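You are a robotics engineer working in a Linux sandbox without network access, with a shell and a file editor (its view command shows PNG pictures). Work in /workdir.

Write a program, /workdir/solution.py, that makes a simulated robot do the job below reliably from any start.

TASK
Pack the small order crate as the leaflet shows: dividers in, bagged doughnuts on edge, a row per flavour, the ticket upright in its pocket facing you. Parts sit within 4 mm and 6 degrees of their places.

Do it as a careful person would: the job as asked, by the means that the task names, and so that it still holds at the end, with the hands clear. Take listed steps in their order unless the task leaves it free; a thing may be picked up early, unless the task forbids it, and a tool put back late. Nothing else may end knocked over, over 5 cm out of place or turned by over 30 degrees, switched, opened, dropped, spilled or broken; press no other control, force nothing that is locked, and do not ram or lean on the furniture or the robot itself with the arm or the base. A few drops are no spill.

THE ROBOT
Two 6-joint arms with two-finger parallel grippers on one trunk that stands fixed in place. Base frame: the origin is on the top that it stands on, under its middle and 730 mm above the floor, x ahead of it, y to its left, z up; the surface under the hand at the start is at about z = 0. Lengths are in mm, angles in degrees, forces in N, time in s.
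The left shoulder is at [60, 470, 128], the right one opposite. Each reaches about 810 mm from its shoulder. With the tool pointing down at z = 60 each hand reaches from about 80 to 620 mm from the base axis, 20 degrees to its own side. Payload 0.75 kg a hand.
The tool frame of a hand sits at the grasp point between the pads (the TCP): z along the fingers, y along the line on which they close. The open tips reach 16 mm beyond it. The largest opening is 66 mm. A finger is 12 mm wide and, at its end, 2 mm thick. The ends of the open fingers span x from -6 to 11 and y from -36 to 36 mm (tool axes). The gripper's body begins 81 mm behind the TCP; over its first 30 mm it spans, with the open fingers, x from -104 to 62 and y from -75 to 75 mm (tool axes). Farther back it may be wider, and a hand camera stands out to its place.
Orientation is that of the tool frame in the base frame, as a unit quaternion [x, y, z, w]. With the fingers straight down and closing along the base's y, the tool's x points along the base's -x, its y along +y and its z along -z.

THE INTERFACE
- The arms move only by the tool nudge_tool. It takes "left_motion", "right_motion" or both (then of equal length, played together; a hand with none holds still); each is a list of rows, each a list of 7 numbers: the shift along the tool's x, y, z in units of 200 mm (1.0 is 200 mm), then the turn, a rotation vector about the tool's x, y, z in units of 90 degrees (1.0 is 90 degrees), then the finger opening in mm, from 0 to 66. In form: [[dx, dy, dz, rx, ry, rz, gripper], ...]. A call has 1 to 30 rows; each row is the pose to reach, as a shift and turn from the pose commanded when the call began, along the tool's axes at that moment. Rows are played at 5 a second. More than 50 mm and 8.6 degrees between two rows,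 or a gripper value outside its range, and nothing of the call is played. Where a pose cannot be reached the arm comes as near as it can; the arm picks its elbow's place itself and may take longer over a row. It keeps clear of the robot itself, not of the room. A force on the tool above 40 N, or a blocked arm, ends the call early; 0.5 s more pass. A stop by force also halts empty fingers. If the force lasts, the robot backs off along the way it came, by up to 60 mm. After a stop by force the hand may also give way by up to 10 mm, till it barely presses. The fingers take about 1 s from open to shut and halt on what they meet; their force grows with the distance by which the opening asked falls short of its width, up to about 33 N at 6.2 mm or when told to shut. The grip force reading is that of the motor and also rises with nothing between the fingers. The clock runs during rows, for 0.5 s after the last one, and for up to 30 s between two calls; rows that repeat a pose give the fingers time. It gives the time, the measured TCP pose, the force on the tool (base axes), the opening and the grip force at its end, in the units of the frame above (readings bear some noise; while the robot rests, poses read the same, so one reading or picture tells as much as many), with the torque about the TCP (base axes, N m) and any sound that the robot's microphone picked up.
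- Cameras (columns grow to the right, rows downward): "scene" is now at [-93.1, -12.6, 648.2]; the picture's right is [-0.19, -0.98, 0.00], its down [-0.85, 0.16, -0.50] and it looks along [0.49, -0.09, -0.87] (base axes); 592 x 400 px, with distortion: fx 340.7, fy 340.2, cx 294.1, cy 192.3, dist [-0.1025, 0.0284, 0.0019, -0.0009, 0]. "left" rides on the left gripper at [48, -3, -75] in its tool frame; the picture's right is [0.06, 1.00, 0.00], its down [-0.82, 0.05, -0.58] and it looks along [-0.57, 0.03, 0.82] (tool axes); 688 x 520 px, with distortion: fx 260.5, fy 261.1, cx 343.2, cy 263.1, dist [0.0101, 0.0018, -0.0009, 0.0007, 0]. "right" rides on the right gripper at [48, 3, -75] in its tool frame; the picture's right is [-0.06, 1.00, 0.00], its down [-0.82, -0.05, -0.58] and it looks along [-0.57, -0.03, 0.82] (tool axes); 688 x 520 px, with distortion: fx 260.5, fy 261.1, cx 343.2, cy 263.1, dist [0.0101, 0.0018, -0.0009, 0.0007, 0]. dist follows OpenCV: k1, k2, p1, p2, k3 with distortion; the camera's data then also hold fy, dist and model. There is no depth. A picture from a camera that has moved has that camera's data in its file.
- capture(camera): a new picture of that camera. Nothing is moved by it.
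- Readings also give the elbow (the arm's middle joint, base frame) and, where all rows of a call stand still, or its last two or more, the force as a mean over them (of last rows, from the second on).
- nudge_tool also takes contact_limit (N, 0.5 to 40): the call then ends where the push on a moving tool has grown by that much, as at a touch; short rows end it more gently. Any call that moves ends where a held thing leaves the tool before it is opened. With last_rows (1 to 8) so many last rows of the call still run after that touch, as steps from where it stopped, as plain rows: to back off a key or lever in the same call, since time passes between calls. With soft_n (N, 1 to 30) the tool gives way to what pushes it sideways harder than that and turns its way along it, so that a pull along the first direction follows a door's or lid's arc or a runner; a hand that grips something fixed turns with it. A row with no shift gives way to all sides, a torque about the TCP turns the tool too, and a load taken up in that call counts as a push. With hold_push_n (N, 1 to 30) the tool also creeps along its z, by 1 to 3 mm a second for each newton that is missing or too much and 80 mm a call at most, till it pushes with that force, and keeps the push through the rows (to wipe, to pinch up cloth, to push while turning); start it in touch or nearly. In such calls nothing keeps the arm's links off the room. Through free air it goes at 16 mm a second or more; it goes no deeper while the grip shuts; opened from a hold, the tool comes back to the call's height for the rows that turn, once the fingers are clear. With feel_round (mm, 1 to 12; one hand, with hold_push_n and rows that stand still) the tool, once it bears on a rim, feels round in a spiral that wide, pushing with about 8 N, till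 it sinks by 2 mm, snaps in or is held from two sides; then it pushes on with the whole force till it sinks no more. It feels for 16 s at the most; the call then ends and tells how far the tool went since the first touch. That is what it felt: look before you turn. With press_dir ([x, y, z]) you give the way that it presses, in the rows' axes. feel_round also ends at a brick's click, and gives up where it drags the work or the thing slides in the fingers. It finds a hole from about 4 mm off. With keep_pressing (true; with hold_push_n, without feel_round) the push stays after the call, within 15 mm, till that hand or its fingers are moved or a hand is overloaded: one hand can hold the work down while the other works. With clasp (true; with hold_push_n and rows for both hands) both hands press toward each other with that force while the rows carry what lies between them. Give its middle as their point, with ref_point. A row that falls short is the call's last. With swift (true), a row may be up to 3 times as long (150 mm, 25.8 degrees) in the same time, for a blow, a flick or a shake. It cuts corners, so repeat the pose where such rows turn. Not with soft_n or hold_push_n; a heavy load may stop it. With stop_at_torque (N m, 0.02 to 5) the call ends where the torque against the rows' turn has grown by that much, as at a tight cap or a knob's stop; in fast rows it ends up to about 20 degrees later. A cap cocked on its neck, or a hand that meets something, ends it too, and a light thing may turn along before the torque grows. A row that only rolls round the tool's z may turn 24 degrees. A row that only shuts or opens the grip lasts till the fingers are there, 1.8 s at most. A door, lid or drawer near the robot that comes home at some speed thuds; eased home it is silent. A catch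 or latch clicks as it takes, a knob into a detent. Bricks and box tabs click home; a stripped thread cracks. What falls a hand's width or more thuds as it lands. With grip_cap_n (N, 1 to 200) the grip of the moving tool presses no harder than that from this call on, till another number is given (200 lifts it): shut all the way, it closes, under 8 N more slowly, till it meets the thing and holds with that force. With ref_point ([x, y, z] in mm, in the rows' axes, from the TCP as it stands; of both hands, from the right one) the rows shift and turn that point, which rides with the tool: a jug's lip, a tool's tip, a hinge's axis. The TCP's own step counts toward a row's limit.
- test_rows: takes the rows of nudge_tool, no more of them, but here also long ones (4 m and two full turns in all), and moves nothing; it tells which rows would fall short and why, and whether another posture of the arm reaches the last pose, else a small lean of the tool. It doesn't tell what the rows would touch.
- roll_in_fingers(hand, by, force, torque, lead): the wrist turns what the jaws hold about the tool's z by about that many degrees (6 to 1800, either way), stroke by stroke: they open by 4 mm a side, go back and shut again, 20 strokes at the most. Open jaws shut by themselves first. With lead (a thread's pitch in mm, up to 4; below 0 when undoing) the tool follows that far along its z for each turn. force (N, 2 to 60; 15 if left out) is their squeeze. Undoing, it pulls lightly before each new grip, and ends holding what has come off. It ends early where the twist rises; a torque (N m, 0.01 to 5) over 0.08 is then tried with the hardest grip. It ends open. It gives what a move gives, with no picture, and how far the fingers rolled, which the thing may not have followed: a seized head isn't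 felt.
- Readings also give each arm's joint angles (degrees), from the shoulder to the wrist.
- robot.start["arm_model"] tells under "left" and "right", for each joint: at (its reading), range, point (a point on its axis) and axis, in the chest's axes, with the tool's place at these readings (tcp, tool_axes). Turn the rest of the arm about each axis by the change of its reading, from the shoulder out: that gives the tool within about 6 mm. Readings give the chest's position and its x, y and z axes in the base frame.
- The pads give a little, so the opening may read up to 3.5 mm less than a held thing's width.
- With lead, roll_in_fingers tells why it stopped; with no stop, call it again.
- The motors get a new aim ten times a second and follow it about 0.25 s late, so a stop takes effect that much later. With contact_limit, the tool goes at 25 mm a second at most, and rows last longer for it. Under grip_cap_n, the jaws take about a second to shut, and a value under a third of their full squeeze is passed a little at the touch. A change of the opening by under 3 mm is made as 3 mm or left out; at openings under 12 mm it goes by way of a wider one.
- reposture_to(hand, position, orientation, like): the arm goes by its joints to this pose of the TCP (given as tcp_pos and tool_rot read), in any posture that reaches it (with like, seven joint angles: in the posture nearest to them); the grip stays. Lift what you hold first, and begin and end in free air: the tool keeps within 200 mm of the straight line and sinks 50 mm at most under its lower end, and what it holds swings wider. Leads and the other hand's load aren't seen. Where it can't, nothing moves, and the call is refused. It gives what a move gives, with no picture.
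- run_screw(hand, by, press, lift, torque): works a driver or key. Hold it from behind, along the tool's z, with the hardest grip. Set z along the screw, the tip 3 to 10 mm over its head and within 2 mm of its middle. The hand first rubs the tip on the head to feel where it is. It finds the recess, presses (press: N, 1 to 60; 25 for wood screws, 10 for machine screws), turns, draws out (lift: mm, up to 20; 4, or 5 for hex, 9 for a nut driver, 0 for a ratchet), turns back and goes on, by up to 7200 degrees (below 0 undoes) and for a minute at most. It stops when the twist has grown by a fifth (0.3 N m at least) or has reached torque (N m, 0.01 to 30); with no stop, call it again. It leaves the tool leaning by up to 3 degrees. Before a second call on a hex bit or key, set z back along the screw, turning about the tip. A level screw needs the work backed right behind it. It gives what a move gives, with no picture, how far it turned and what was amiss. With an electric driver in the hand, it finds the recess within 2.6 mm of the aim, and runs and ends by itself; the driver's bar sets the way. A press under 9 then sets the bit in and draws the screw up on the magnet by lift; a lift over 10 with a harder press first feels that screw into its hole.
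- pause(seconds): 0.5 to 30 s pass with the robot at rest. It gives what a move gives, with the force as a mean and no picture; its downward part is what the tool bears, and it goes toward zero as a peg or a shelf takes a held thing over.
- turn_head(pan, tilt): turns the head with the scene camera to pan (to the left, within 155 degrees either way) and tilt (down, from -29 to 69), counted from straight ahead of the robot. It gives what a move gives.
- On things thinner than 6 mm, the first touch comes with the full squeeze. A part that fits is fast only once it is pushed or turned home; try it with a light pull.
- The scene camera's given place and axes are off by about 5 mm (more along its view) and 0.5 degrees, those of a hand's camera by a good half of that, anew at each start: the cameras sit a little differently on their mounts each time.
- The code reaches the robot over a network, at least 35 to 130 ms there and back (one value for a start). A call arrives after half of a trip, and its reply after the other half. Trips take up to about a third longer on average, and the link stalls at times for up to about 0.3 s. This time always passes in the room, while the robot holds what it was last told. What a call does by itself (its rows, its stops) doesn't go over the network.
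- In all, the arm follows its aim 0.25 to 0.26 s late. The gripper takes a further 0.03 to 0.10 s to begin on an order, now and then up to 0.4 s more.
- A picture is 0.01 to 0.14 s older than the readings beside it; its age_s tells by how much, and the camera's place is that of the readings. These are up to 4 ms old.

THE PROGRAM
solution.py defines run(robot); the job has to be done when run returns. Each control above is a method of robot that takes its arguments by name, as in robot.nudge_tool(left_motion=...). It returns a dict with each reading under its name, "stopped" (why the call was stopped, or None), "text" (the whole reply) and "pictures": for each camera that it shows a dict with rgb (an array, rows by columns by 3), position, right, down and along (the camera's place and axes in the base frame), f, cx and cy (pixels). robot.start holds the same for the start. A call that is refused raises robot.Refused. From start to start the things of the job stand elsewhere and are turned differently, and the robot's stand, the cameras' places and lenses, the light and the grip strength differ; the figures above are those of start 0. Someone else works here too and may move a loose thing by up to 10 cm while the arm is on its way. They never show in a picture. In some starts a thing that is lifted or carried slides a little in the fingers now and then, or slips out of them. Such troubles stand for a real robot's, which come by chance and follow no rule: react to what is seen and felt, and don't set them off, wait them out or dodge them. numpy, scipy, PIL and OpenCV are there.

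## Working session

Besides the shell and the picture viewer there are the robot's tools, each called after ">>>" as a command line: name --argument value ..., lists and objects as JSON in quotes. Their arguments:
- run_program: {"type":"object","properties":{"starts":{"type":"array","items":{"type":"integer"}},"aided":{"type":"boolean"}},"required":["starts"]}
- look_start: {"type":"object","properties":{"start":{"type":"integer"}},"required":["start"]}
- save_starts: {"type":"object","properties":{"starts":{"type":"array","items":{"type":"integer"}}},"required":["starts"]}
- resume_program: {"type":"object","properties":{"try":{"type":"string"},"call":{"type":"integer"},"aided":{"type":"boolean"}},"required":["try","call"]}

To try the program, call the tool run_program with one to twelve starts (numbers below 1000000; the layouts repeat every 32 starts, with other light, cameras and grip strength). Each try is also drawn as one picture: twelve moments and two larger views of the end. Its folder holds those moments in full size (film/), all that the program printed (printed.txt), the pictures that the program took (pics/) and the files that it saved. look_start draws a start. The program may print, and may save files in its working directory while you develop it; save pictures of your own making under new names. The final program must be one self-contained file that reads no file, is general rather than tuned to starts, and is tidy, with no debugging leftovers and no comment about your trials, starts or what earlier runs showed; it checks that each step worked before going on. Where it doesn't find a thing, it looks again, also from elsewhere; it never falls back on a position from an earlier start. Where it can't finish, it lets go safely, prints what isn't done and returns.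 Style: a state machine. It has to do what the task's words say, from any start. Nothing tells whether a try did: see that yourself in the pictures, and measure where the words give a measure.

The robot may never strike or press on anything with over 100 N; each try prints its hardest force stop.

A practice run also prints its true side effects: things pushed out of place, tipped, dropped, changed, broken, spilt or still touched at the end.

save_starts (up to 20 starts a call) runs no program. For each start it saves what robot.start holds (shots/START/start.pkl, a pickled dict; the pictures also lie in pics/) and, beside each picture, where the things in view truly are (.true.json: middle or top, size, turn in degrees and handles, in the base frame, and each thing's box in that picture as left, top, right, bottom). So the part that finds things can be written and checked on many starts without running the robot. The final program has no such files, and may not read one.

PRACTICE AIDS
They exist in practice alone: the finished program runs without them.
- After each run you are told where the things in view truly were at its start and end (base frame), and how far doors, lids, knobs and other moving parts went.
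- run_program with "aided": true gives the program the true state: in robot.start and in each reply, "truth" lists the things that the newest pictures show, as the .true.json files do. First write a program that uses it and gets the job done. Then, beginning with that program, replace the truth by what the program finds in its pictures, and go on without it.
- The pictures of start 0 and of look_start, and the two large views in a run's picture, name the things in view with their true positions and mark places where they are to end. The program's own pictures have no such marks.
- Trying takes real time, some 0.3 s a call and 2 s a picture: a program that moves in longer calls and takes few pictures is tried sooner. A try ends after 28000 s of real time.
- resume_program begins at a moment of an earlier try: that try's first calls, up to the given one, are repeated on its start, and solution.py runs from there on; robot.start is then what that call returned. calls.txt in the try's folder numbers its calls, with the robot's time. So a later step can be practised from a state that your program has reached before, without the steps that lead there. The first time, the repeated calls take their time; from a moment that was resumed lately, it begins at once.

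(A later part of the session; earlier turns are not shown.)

```bash
cd /workdir && awk '$2>740 && $2<1600' runs/065_start387/calls.txt | awk '{printf "%s:%d:%s ", $1,$2,substr($4,1,4)} END{print ""}' | fold -w 220; cat mg.py; ls runs/065_start387/pics | grep png | tr '\n' ' ' | fold -w 220
```

```text
364:761:nudg 365:761:capt 366:766:nudg 367:766:capt 368:771:nudg 369:771:capt 370:778:nudg 371:778:capt 372:779:test 373:781:nudg 374:782:repo 375:783:nudg 376:790:paus 377:792:nudg 378:794:nudg 379:800:nudg 380:801:nudg
 381:803:turn 382:803:capt 383:805:turn 384:805:capt 385:807:turn 386:807:capt 387:835:nudg 388:835:capt 389:840:nudg 390:840:capt 391:845:nudg 392:845:capt 393:852:nudg 394:852:capt 395:852:test 396:854:nudg 397:854:cap
t 398:857:nudg 399:858:nudg 400:859:repo 401:860:nudg 402:867:paus 403:869:nudg 404:871:nudg 405:877:nudg 406:878:nudg 407:880:turn 408:880:capt 409:881:turn 410:881:capt 411:883:turn 412:883:capt 413:885:turn 414:885:ca
pt 415:887:turn 416:887:capt 417:890:turn 418:890:capt 419:891:turn 420:891:capt 421:894:nudg 422:894:capt 423:900:nudg 424:900:capt 425:907:nudg 426:907:nudg 427:907:capt 428:914:nudg 429:914:capt 430:920:nudg 431:921:n
udg 432:921:capt 433:927:nudg 434:927:capt 435:934:nudg 436:936:nudg 437:939:nudg 438:939:capt 439:945:nudg 440:945:capt 441:951:nudg 442:952:nudg 443:952:capt 444:958:nudg 445:958:capt 446:965:nudg 447:966:nudg 448:966:
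capt 449:972:nudg 450:972:capt 451:1009:nudg 452:1011:nudg 453:1011:capt 454:1016:nudg 455:1016:capt 456:1021:nudg 457:1021:capt 458:1028:nudg 459:1028:capt 460:1028:test 461:1031:nudg 462:1032:repo 463:1032:nudg 464:103
9:paus 465:1041:nudg 466:1042:nudg 467:1049:nudg 468:1050:nudg 469:1051:turn 470:1051:capt 471:1053:turn 472:1053:capt 473:1055:turn 474:1055:capt 475:1057:turn 476:1057:capt 477:1059:turn 478:1059:capt 479:1061:turn 480
:1061:capt 481:1063:turn 482:1063:capt 483:1066:nudg 484:1066:capt 485:1072:nudg 486:1072:capt 487:1079:nudg 488:1079:nudg 489:1079:capt 490:1085:nudg 491:1085:capt 492:1092:nudg 493:1093:nudg 494:1093:capt 495:1099:nudg
 496:1099:capt 497:1106:nudg 498:1108:nudg 499:1111:nudg 500:1111:capt 501:1117:nudg 502:1117:capt 503:1123:nudg 504:1124:nudg 505:1124:capt 506:1130:nudg 507:1130:capt 508:1137:nudg 509:1138:nudg 510:1138:capt 511:1144:
nudg 512:1144:capt 513:1180:nudg 514:1182:nudg 515:1182:capt 516:1187:nudg 517:1187:capt 518:1192:nudg 519:1192:capt 520:1200:nudg 521:1200:capt 522:1201:test 523:1203:nudg 524:1203:capt 525:1205:nudg 526:1206:nudg 527:1
209:nudg 528:1215:nudg 529:1216:repo 530:1217:nudg 531:1218:nudg 532:1219:repo 533:1220:nudg 534:1222:nudg 535:1222:repo 536:1224:nudg 537:1225:repo 538:1226:nudg 539:1232:paus 540:1234:nudg 541:1236:nudg 542:1238:nudg 5
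43:1244:nudg 544:1245:turn 545:1245:capt 546:1247:turn 547:1247:capt 548:1249:turn 549:1249:capt 550:1251:turn 551:1251:capt 552:1253:turn 553:1253:capt 554:1255:turn 555:1255:capt 556:1257:turn 557:1257:capt 558:1260:nu
dg 559:1260:capt 560:1266:nudg 561:1266:capt 562:1272:nudg 563:1273:nudg 564:1273:capt 565:1279:nudg 566:1279:capt 567:1286:nudg 568:1287:nudg 569:1287:capt 570:1293:nudg 571:1293:capt 572:1299:nudg 573:1302:nudg 574:130
4:nudg 575:1304:capt 576:1310:nudg 577:1310:capt 578:1317:nudg 579:1318:nudg 580:1318:capt 581:1324:nudg 582:1324:capt 583:1331:nudg 584:1331:nudg 585:1331:capt 586:1337:nudg 587:1338:capt 588:1374:nudg 589:1378:nudg 590
:1378:capt 591:1382:nudg 592:1382:capt 593:1387:nudg 594:1387:capt 595:1397:nudg 596:1397:capt 597:1397:test 598:1399:nudg 599:1399:capt 600:1402:nudg 601:1403:nudg 602:1405:nudg 603:1410:nudg 604:1411:repo 605:1412:nudg
 606:1415:nudg 607:1416:nudg 608:1417:nudg 609:1419:nudg 610:1421:nudg 611:1426:nudg 612:1429:nudg 613:1431:nudg 614:1432:repo 615:1433:nudg 616:1434:repo 617:1435:nudg 618:1436:nudg 619:1438:nudg 620:1440:nudg 621:1447:
nudg 622:1448:nudg 623:1448:capt 624:1453:nudg 625:1453:capt 626:1458:nudg 627:1458:capt 628:1466:nudg 629:1466:capt 630:1469:nudg 631:1469:capt 632:1480:nudg 633:1480:capt 634:1481:test 635:1483:nudg 636:1483:capt 637:1
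484:nudg 638:1486:nudg 639:1488:nudg 640:1489:nudg 641:1491:nudg 642:1491:capt 643:1494:nudg 644:1496:nudg 645:1497:nudg 646:1497:capt 647:1498:test 648:1500:nudg 649:1501:nudg 650:1503:nudg 651:1503:capt 652:1508:nudg 6
53:1508:nudg 654:1509:nudg 655:1512:nudg 656:1513:nudg 657:1513:capt 658:1521:nudg 659:1523:nudg 660:1523:capt 661:1524:test 662:1525:nudg 663:1526:capt 664:1528:nudg 665:1529:nudg 666:1532:nudg 667:1532:nudg 668:1534:nu
dg 669:1536:nudg 670:1538:nudg 671:1545:nudg 672:1551:nudg 673:1553:nudg 674:1555:nudg 675:1556:nudg 676:1557:nudg 677:1559:nudg 678:1561:nudg 679:1565:nudg 680:1565:capt 681:1569:nudg 682:1569:capt 683:1574:nudg 684:157
4:capt 685:1581:nudg 686:1581:capt 687:1582:test 688:1584:nudg 689:1584:capt 690:1585:nudg 691:1587:nudg 692:1589:nudg 693:1590:nudg 694:1592:nudg 695:1592:capt 696:1595:nudg 697:1597:nudg 
import sys,glob
from PIL import Image,ImageDraw
R=glob.glob('runs/'+sys.argv[1]+'*')[0]+'/pics/'
n=sys.argv[2:];C=3 if len(n)>4 else 2;w,h=(520,393) if C==3 else (688,520)
W=Image.new('RGB',(C*w,h*((len(n)+C-1)//C)))
for i,k in enumerate(n):
    f=glob.glob(R+'%03d_*.png'%int(k))[0];im=Image.open(f).convert('RGB');im.thumbnail((w,h));ImageDraw.Draw(im).text((4,4),f[len(R):],fill=(255,255,0))
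    W.paste(im,((i%C)*w,(i//C)*h))
W.save('pics/a.png')
000_left.png 000_right.png 000_scene.png 007_scene.png 009_scene.png 011_scene.png 014_right.png 016_right.png 019_right.png 025_left.png 028_left.png 030_left.png 036_right.png 039_right.png 065_right.png 069_right.png 
072_right.png 079_right.png 086_right.png 094_right.png 103_right.png 105_right.png 109_right.png 112_right.png 119_right.png 125_right.png 130_right.png 140_right.png 143_right.png 145_right.png 148_right.png 156_scene.
png 158_scene.png 160_scene.png 163_right.png 165_right.png 167_right.png 169_right.png 172_right.png 179_right.png 183_right.png 189_right.png 195_right.png 200_left.png 203_left.png 209_left.png 214_left.png 224_left.p
ng 231_left.png 233_left.png 236_left.png 243_left.png 247_left.png 253_left.png 259_left.png 264_right.png 267_right.png 273_right.png 279_right.png 288_right.png 294_right.png 299_left.png 302_left.png 308_left.png 312
_left.png 318_left.png 325_left.png 330_right.png 333_right.png 350_right.png 353_right.png 359_right.png 364_right.png 370_right.png 376_right.png 379_right.png 382_right.png 388_right.png 400_scene.png 402_scene.png 40
4_scene.png 406_right.png 408_right.png 410_right.png 413_right.png 424_scene.png 426_scene.png 428_scene.png 430_right.png 432_right.png 434_right.png 437_right.png 440_right.png 451_scene.png 453_scene.png 455_scene.pn
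g 457_scene.png 459_scene.png 461_scene.png 463_scene.png 465_left.png 467_left.png 470_left.png 472_left.png 475_left.png 477_left.png 482_right.png 484_right.png 487_right.png 489_right.png 492_right.png 494_right.png 
498_right.png 500_right.png 502_right.png 504_right.png 515_scene.png 517_scene.png 519_scene.png 521_scene.png 523_scene.png 525_scene.png 527_scene.png 529_left.png 531_left.png 534_left.png 536_left.png 539_left.png 5
41_left.png 545_right.png 547_right.png 551_right.png 553_right.png 556_right.png 558_right.png 561_right.png 564_right.png 566_right.png 568_right.png 571_right.png 592_scene.png 594_scene.png 596_scene.png 598_scene.pn
g 600_scene.png 602_scene.png 604_scene.png 606_left.png 608_left.png 611_left.png 613_left.png 616_left.png 618_left.png 622_right.png 624_right.png 627_right.png 630_right.png 633_right.png 635_right.png 638_right.png 
640_right.png 642_right.png 645_right.png 648_right.png 672_right.png 674_right.png 676_right.png 678_right.png 680_right.png 683_right.png 686_right.png 692_right.png 696_right.png 701_right.png 707_right.png 710_right.
png 713_right.png 731_right.png 733_right.png 735_right.png 737_right.png 740_right.png 746_right.png 751_right.png 760_right.png 766_right.png 769_right.png 772_right.png 780_right.png 785_right.png 790_right.png 796_ri
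ght.png 799_right.png 802_right.png 808_right.png 813_right.png 818_right.png 824_right.png 828_left.png 831_left.png 837_left.png 842_scene.png 844_left.png 853_left.png 860_left.png 864_right.png 866_right.png 
```

```bash
cd /workdir && grep -n "def " parts/p8_job.py | tr '\n' ' ' | fold -w 220; echo; sed -n '/    def approach/,/    def drag/p' parts/p8_job.py
```

```text
18:    def __init__(self, robot): 35:    def arm(self): 39:    def load(self): 42:    def things(self, without=None): 47:    def doughnuts(self): 50:    def bodies(self, without=None): 54:    def planner(self, without=No
ne): 59:    def open_places(self): 64:    def wanted(self, name): 67:    def lacking(self, name): 71:    def missing(self): 74:    def over_crate(self, pose): 77:    def strays(self): 82:    def free_places(self, part): 
88:    def holding(self): 92:    def may_retry(self): 96:    def distrust_hold(self, cost): 99:    def lose_track(self, *poses): 106:    def unpack(self, place, pose): 112:    def look(self, camera): 119:    def see_fing
ers(self, view, opening): 127:    def see_crate(self, view, least, rounds=3): 129:        def model(): 143:    def follow_crate(self, view, least=0.38): 152:    def follow_part(self, part, sigma, sigma_yaw, must_show=Tru
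e): 170:    def follow_grip(self, view, play=PLAY): 177:        def fitted(swung, along, down, swing): 192:    def see_swing(self, seat): 211:    def has_entered(self, depth): 219:    def verify(self, views, places): 246
:    def look_around(self, thoroughly): 260:    def spot_crate(self): 272:    def spot(self, count, apart, avoid, finder, *arguments): 284:    def spot_doughnuts(self, before, known): 297:    def suspect(self, leads): 30
8:    def map_table(self): 329:    def go(self, side, joints): 335:    def go_to(self, side, tool): 338:    def above(self, tool, rise): 344:    def withdraw(self, rise, way=Z): 351:    def hover(self, pose): 360:    def
 find_slot(self, pose): 369:    def view_of(self, side, middle, distance, tilt, lean, roll): 382:    def view_crate(self, side, tilt=0, roll=0): 385:    def nearest_first(self): 390:    def start(self): 395:    def surve
y(self): 409:    def calibrate(self): 432:    def seek_crate(self): 454:    def choose(self): 480:    def choose_part(self, places): 495:    def choose_in_crate(self, part): 497:        def hems_in(pose): 511:    def cho
ose_for_held(self): 526:    def examine(self): 540:    def approach(self): 558:    def grasp(self): 586:    def scoop(self): 611:    def drag(self): 624:    def set_down(self): 652:    def align(self): 672:    def insert
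(self): 677:        def tool(height): 697:    def release(self): 707:    def check(self): 717:    def inspect(self): 724:    def recover(self): 752:    def give_up(self): 760:    def finish(self): 765:    def report(self
): 770:def run(robot): 
    def approach(self):
        """Looks at the part from above; plans anew if it is not as it was thought to be."""
        part, hold = self.plan.part, self.plan.hold
        before = part.pose
        self.arm.opening = part.kind.opening
        high = self.calibration.joints(self.plan.side, self.above(part.pose @ hold.tool @ shift(z=-50), rise_of(part.kind, part.pose) - 40))
        if self.planner().cut_off(self.plan.side, high):
            self.distrust_hold(HOPELESS)
            return "choose"
        self.go(self.plan.side, high)
        self.follow_part(part, 7, 10)
        if gap(before, part.pose) > 15 or norm(between(before, part.pose)[3:]) > 12:
            return "choose"
        if not self.arm.allows([shift(z=height) @ part.pose @ hold.tool for height in (50, 25, -2)]):
            self.distrust_hold(HOPELESS)
            return "choose"
        return hold.state

    def grasp(self):
        part, hold, arm = self.plan.part, self.plan.hold, self.arm
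        tips = apply(part.pose @ hold.tool, [(PINCH[0], side * (part.kind.opening / 2 + 6), -4) for side in (-1, 1)])
        up = part.pose[:3, 2] if part is self.crate else unit(Z - part.pose[2, 1] * part.pose[:3, 1])
        if self.planner(part).room.clearance(np.c_[tips, (6, 6)]) < 6:
            arm.opening = min(part.kind.opening, part.kind.width + 8)
        arm.glide(frame(25 * up) @ part.pose @ hold.tool @ shift(z=-25), 12)
        self.follow_part(part, 2, 3, must_show=not part.fallen)
        arm.settle(frame((30 + 10 * (part is self.crate)) * up) @ part.pose @ hold.tool)
        if not arm.lower(part.pose @ hold.tool, 3):
            raise Trouble(f"the fingers landed on the {part.kind.name}")
        arm.rest()
        arm.grip(0, part.kind.force)
        note(self, "grasp", None, arm.width)
        if not self.holding():
            raise Trouble(f"the fingers missed the {part.kind.name}")
        self.grip = hold.tool @ moved(between(part.pose @ hold.tool, arm.tool) * ([1, 0, 1, 0, 1, 0] if hold.square else 1))
        self.held_shape = part.kind.held_shape
        if part.kind.name in FLAVOURS and hold.square:
            view = self.look(arm.side)
            note(self, "reference", view, None, inv(self.grip @ self.calibration.mount(arm.side)))
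            self.held_shape = tailored(view, self.held_shape, inv(self.grip @ self.calibration.mount(arm.side)))
        elif part.kind.name in CARD_PLAY and self.follow_grip(self.look(arm.side), CARD_PLAY[part.kind.name]) < 0.3:
            self.grip = None
            raise Trouble(f"the {part.kind.name} does not sit in the fingers as it should")
        self.withdraw(rise_of(part.kind, part.pose))
        return "align" if self.plan.place else "set_down"

    def scoop(self):
        """Tips a flat doughnut up: one finger presses on its far half and goes on, till the other has it from below."""
        part, hold, arm = self.plan.part, self.plan.hold, self.arm
        arm.opening = OPENINGS[hold.state]
        arm.glide(shift(z=35) @ part.pose @ hold.tool, 12)
        self.follow_part(part, 2, 3, must_show=False)
        self.distrust_hold(1)
        start = part.pose @ hold.tool
        arm.settle(start)
        arm.stroke(stroke_of(part, hold), 4, 4)
        note(self, "stroke", None, change_of(inv(start) @ arm.tool))
        lifted = shift(z=25) @ arm.tool
        for _ in range(2):
            with suppress(Stopped):    # the doughnut may turn in the fingers, which feels like losing it
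                arm.grip(0, 6)
                note(self, "scoop", None, arm.width)
                arm.glide(lifted, 3, free=False)
        if self.holding():
            self.grip = scooped(hold, arm.width)
        else:
            arm.grip(66)
            self.lose_track(part.pose)
        self.withdraw(rise_of(part.kind, part.pose) - 25)
        return "choose"

    def drag(self):
```

```bash
cd /workdir && python mg.py 065_start387 404 410 413 428 440 455 504 571 648
```

```text
(no output)
```

View /workdir/pics/a.png

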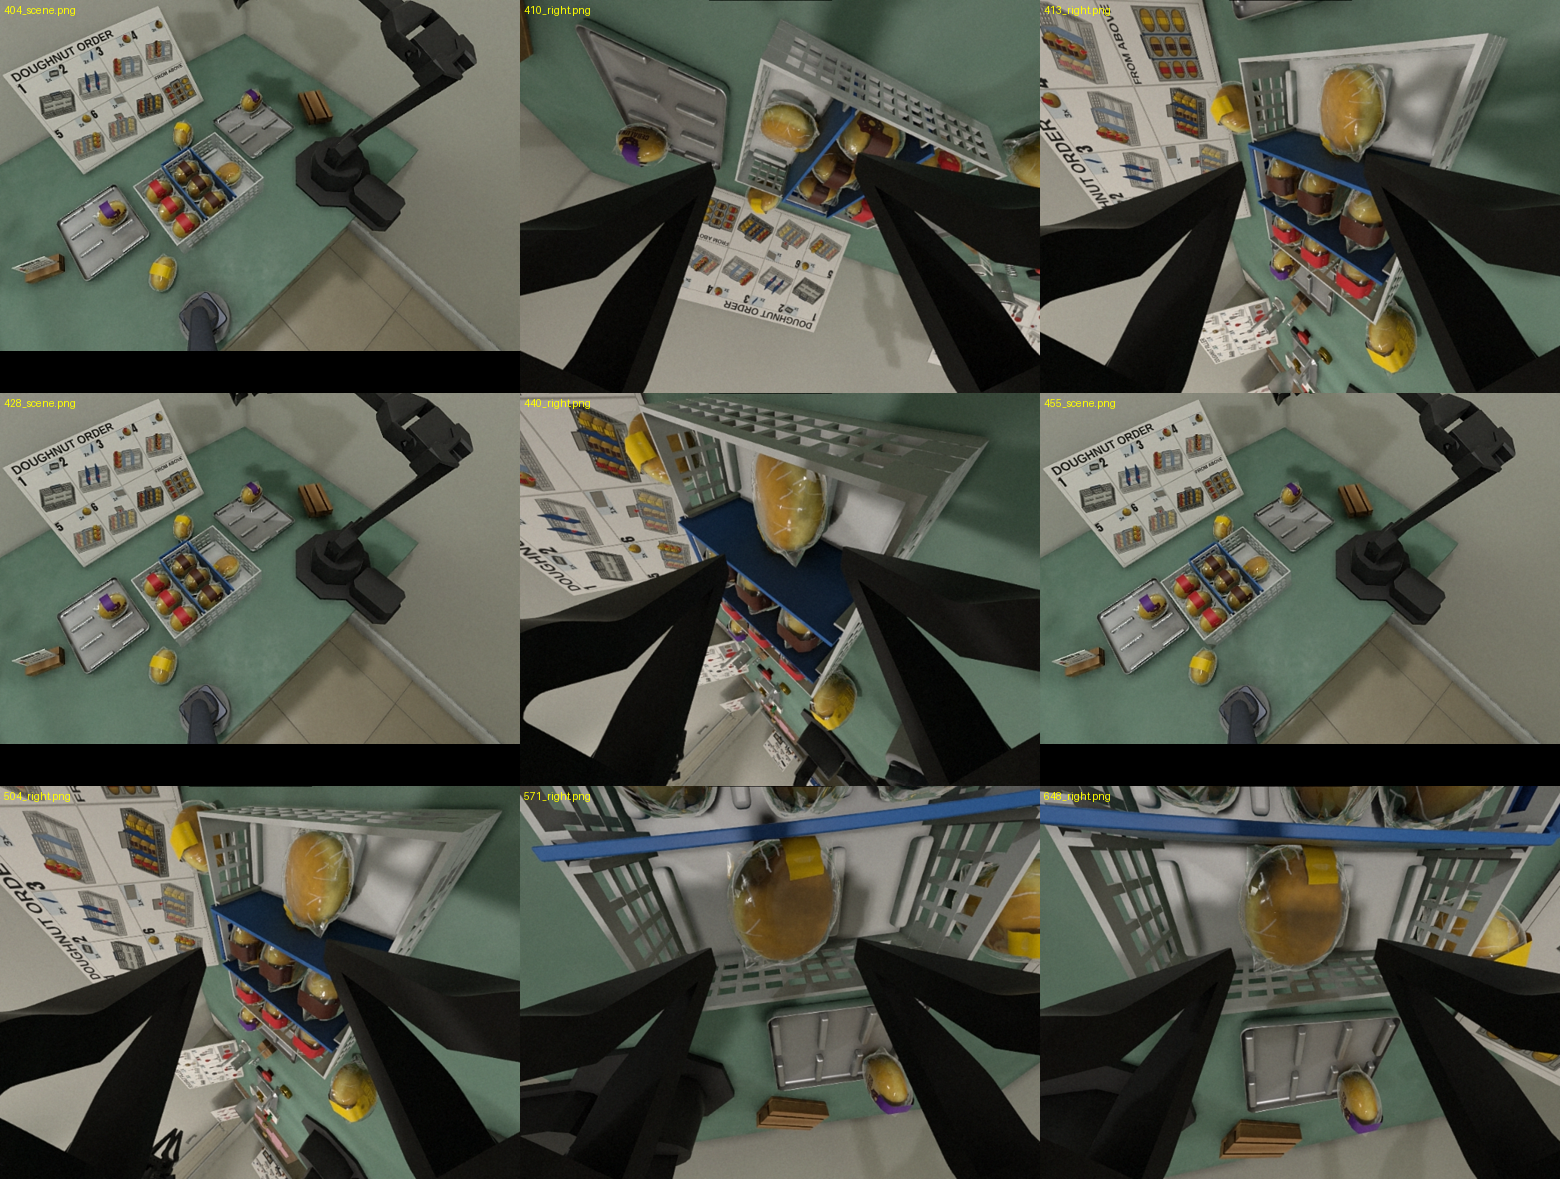

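```bash
cd /workdir && cat parts/p7_arm.py
```

```text
# ---------------------------------------------------------------------------- moving an arm

class Trouble(Exception):
    """A step did not go as it should."""


class Stopped(Trouble):
    """A move ended early."""


class Slipped(Stopped):
    """A move ended because the held thing left the fingers."""


class Arm:
    """Moves one arm through joint angles, with commands that lead by what the soft joints lag."""
    ROW = np.array([200.0, 200, 200, 90, 90, 90])

    def __init__(self, robot, side, calibration):
        self.robot, self.side, self.calibration = robot, side, calibration
        self.reply, self.command, self.guessing = robot.start, None, False
        self.opening = float(np.clip(self.width, 0, 66))
        self.goal = self.joints
        self.heading = np.zeros(6, int)
        self.farthest = self.goal
        self.trim = np.zeros((3, 6))

    @property
    def joints(self):
        return joints_at(self.side, reading_of(self.reply, self.side))

    @property
    def tool(self):
        return self.calibration.tool(self.side, self.joints)

    @property
    def width(self):
        return self.reply[f"{self.side}_grip_width"]

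    @property
    def posture(self):
        """The joint angles from which the next move starts."""
        return self.joints if self.command is None else self.goal

    def lag(self, joints, heading):
        """How far the joints come to rest from their command, by the way in which they last moved."""
        shoulder, *others = links(self.side, joints)
        radii = [(link[:2, 3] - shoulder[:2, 3]) @ (shoulder[1, 1], -shoulder[0, 1]) for link in others]
        lever = np.dot(radii, (0.5, 0.6, 0.4)) / 500
        up = np.array([-0.17, -0.8 + 0.95 * lever, -0.05, -0.22, -0.2, -0.27]) + self.trim[1]
        down = np.array([0.22, 0.65 + 1.6 * lever, 0.85, 0.22, 0.35, 0.27]) + self.trim[-1]
        return (up + down) / 2 + heading * (up - down) / 2

    def take_command(self):
        """Makes the commanded pose known, which it is not at first or after a stop; close to the robot it is guessed."""
        self.goal = self.farthest = self.joints
        self.heading[:] = 0
        self.command = tool_at(self.side, self.goal - self.lag(self.goal, 0))
        try:
            self.reply = self.robot.reposture_to(hand=self.side, position=self.command[:3, 3].tolist(),
                                                 orientation=Rotation.from_matrix(self.command[:3, :3]).as_quat().tolist(),
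                                                 like=list(self.reply[f"{self.side}_joint angles"]))
            self.guessing = False
        except self.robot.Refused:
            self.command, self.guessing = tool_at(self.side, self.goal), True

    def rows(self, poses):
        return [[*(between(self.command, pose) / self.ROW).tolist(), self.opening] for pose in poses]

    def send(self, poses, **options):
        """Plays commanded poses, in as many rows and calls as they need."""
        steps = []
        for start, end in zip([self.command] + poses, poses):
            change = between(start, end)
            count = int(max(norm(change[:3]) / 48, norm(change[3:]) / 8.3)) + 1
            steps += [start @ moved(change * (k + 1) / count) for k in range(count)]
        for first in range(0, len(steps), 30):
            batch = steps[first:first + 30]
            rows, self.command = self.rows(batch), None
            self.play(rows, **options)
            self.command = batch[-1]

    def play(self, rows, **options):
        self.reply = self.robot.nudge_tool(**{f"{self.side}_motion": rows}, **options)
        reasons = [f"{key}: {value}" for key, value in self.reply.items() if value and (key == "stopped" or "reach" in key or "short" in key)]
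        if reasons:
            text = f"the {self.side} arm was stopped ({'; '.join(reasons)})"
            raise Slipped(text) if "held thing" in text else Stopped(text)

    def lead(self, path):
        """The commanded poses for these joint angles, and how far each joint runs one way at their end."""
        if self.command is None:
            self.take_command()
        poses, runs = [], np.zeros(6)
        for joints in np.clip(path, JOINT_LOW, JOINT_HIGH):
            onward = (joints - self.farthest) * self.heading > 0
            turning = ~onward & (abs(joints - self.farthest) > 0.06)
            self.heading = np.where(turning, np.sign(joints - self.farthest), self.heading).astype(int)
            self.farthest = np.where(onward | turning, joints, self.farthest)
            runs = np.where(turning, 0, runs) + abs(joints - self.goal)
            self.goal = joints
            poses.append(tool_at(self.side, joints - self.lag(joints, self.heading * (runs > 0.06))))
        return poses, runs

    def follow(self, path, free=True, **options):
        """Goes through these joint angles; in `free` air the miss at the end corrects the lag."""
        poses, runs = self.lead(path)
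        self.send(poses, **options)
        if free:
            self.trim[self.heading, np.arange(6)] += 0.3 * np.clip(self.joints - self.goal, -0.5, 0.5) * (runs > 0.5)

    def travel(self, postures, pace=1.0):
        """Goes through postures with a soft start and end."""
        if self.command is None or self.guessing:
            self.take_command()
        postures = np.array([self.goal, *postures])
        lengths = np.r_[0, np.cumsum([np.linalg.norm((b - a) / [3.5, 4, 5, 8, 6, 7]) + 1e-6 for a, b in zip(postures, postures[1:])])]
        count = int(lengths[-1] / pace) + 5
        speeds = np.minimum(1, np.minimum(np.arange(1, count + 1) / 3, (np.arange(count, 0, -1) / 4) ** 2))
        marks = np.cumsum(speeds) / speeds.sum() * lengths[-1]
        self.follow(np.array([np.interp(marks, lengths, angles) for angles in postures.T]).T)

    def glide(self, tool, pace=6.0, **options):
        """Goes in a straight line, `pace` mm to the row."""
        if self.command is None:
            self.take_command()
        start = self.calibration.tool(self.side, self.goal)
        change = between(start, tool)
        count = int(max(norm(change[:3]), 4 * norm(change[3:])) / pace) + 1
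        shares = np.r_[np.arange(1, count), count - 0.35, count] / count
        self.follow([self.calibration.joints(self.side, start @ moved(change * share)) for share in shares], **options)

    def settle(self, tool, rise=14.0):
        """Comes down onto a pose with every joint moving as it will in going on down."""
        goal = self.calibration.joints(self.side, tool)
        down = goal - self.calibration.joints(self.side, shift(z=rise) @ tool)
        way = np.where(down < -0.05, -1, 1) * np.maximum(abs(down), 0.7)
        self.travel([goal - way], 0.5)
        self.follow([goal - way * share for share in (0.75, 0.5, 0.25, 0.08, 0)])

    def lower(self, tool, slack):
        """Goes down to a pose, pressing lightly if need be; tells whether it came within `slack` of it."""
        for press in (1, 5, 9):
            try:
                self.glide(shift(z=-press) @ tool, 4, free=False, contact_limit=12)
            except Stopped as stop:
                if isinstance(stop, Slipped):
                    return False
            if self.tool[2, 3] - tool[2, 3] < slack:
                return True
        return False

    def stroke(self, way, push, narrowing=0):
        """Presses down on what is under the fingers and goes this way along the table; half way, the fingers narrow."""
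        start, still = self.calibration.tool(self.side, self.goal), self.rows([self.command] * 8)
        shares = np.r_[np.zeros(6), np.linspace(0, 0.5, 9), np.linspace(0.5, 1, 9), np.ones(6)]
        poses = self.lead([self.calibration.joints(self.side, frame(way * share) @ start) for share in shares])[0]
        rows = self.rows(poses[:15])
        self.opening -= narrowing
        rows, down, self.command = rows + self.rows(poses[15:]), -self.command[2, :3], None
        with suppress(Stopped):
            for batch in (still, rows):
                self.play(batch, hold_push_n=push, press_dir=down.tolist(), grip_cap_n=6)

    def allows(self, tools):
        """Whether these poses are within the joints' ranges and the robot itself would go through them."""
        path = [self.calibration.joints(self.side, tool) for tool in tools]
        if not all(within_limits(joints) for joints in path):
            return False
        rows = self.rows([tool_at(self.side, joints - self.lag(joints, 0)) for joints in path])
        return not any("short" in key for key in self.robot.test_rows(**{f"{self.side}_motion": rows}))

    def rest(self):
        """Stops pushing on whatever the hand touches."""
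        if self.command is None:
            self.take_command()
        self.goal = self.farthest = self.joints
        self.heading[:] = 0
        self.follow([self.goal], free=False)

    def pause(self, seconds):
        self.reply = self.robot.pause(seconds=seconds)

    def grip(self, opening, force=200):
        if self.command is None:
            self.take_command()
        self.opening = float(opening)
        self.send([self.command] * 2, grip_cap_n=force)
        return self.width
```

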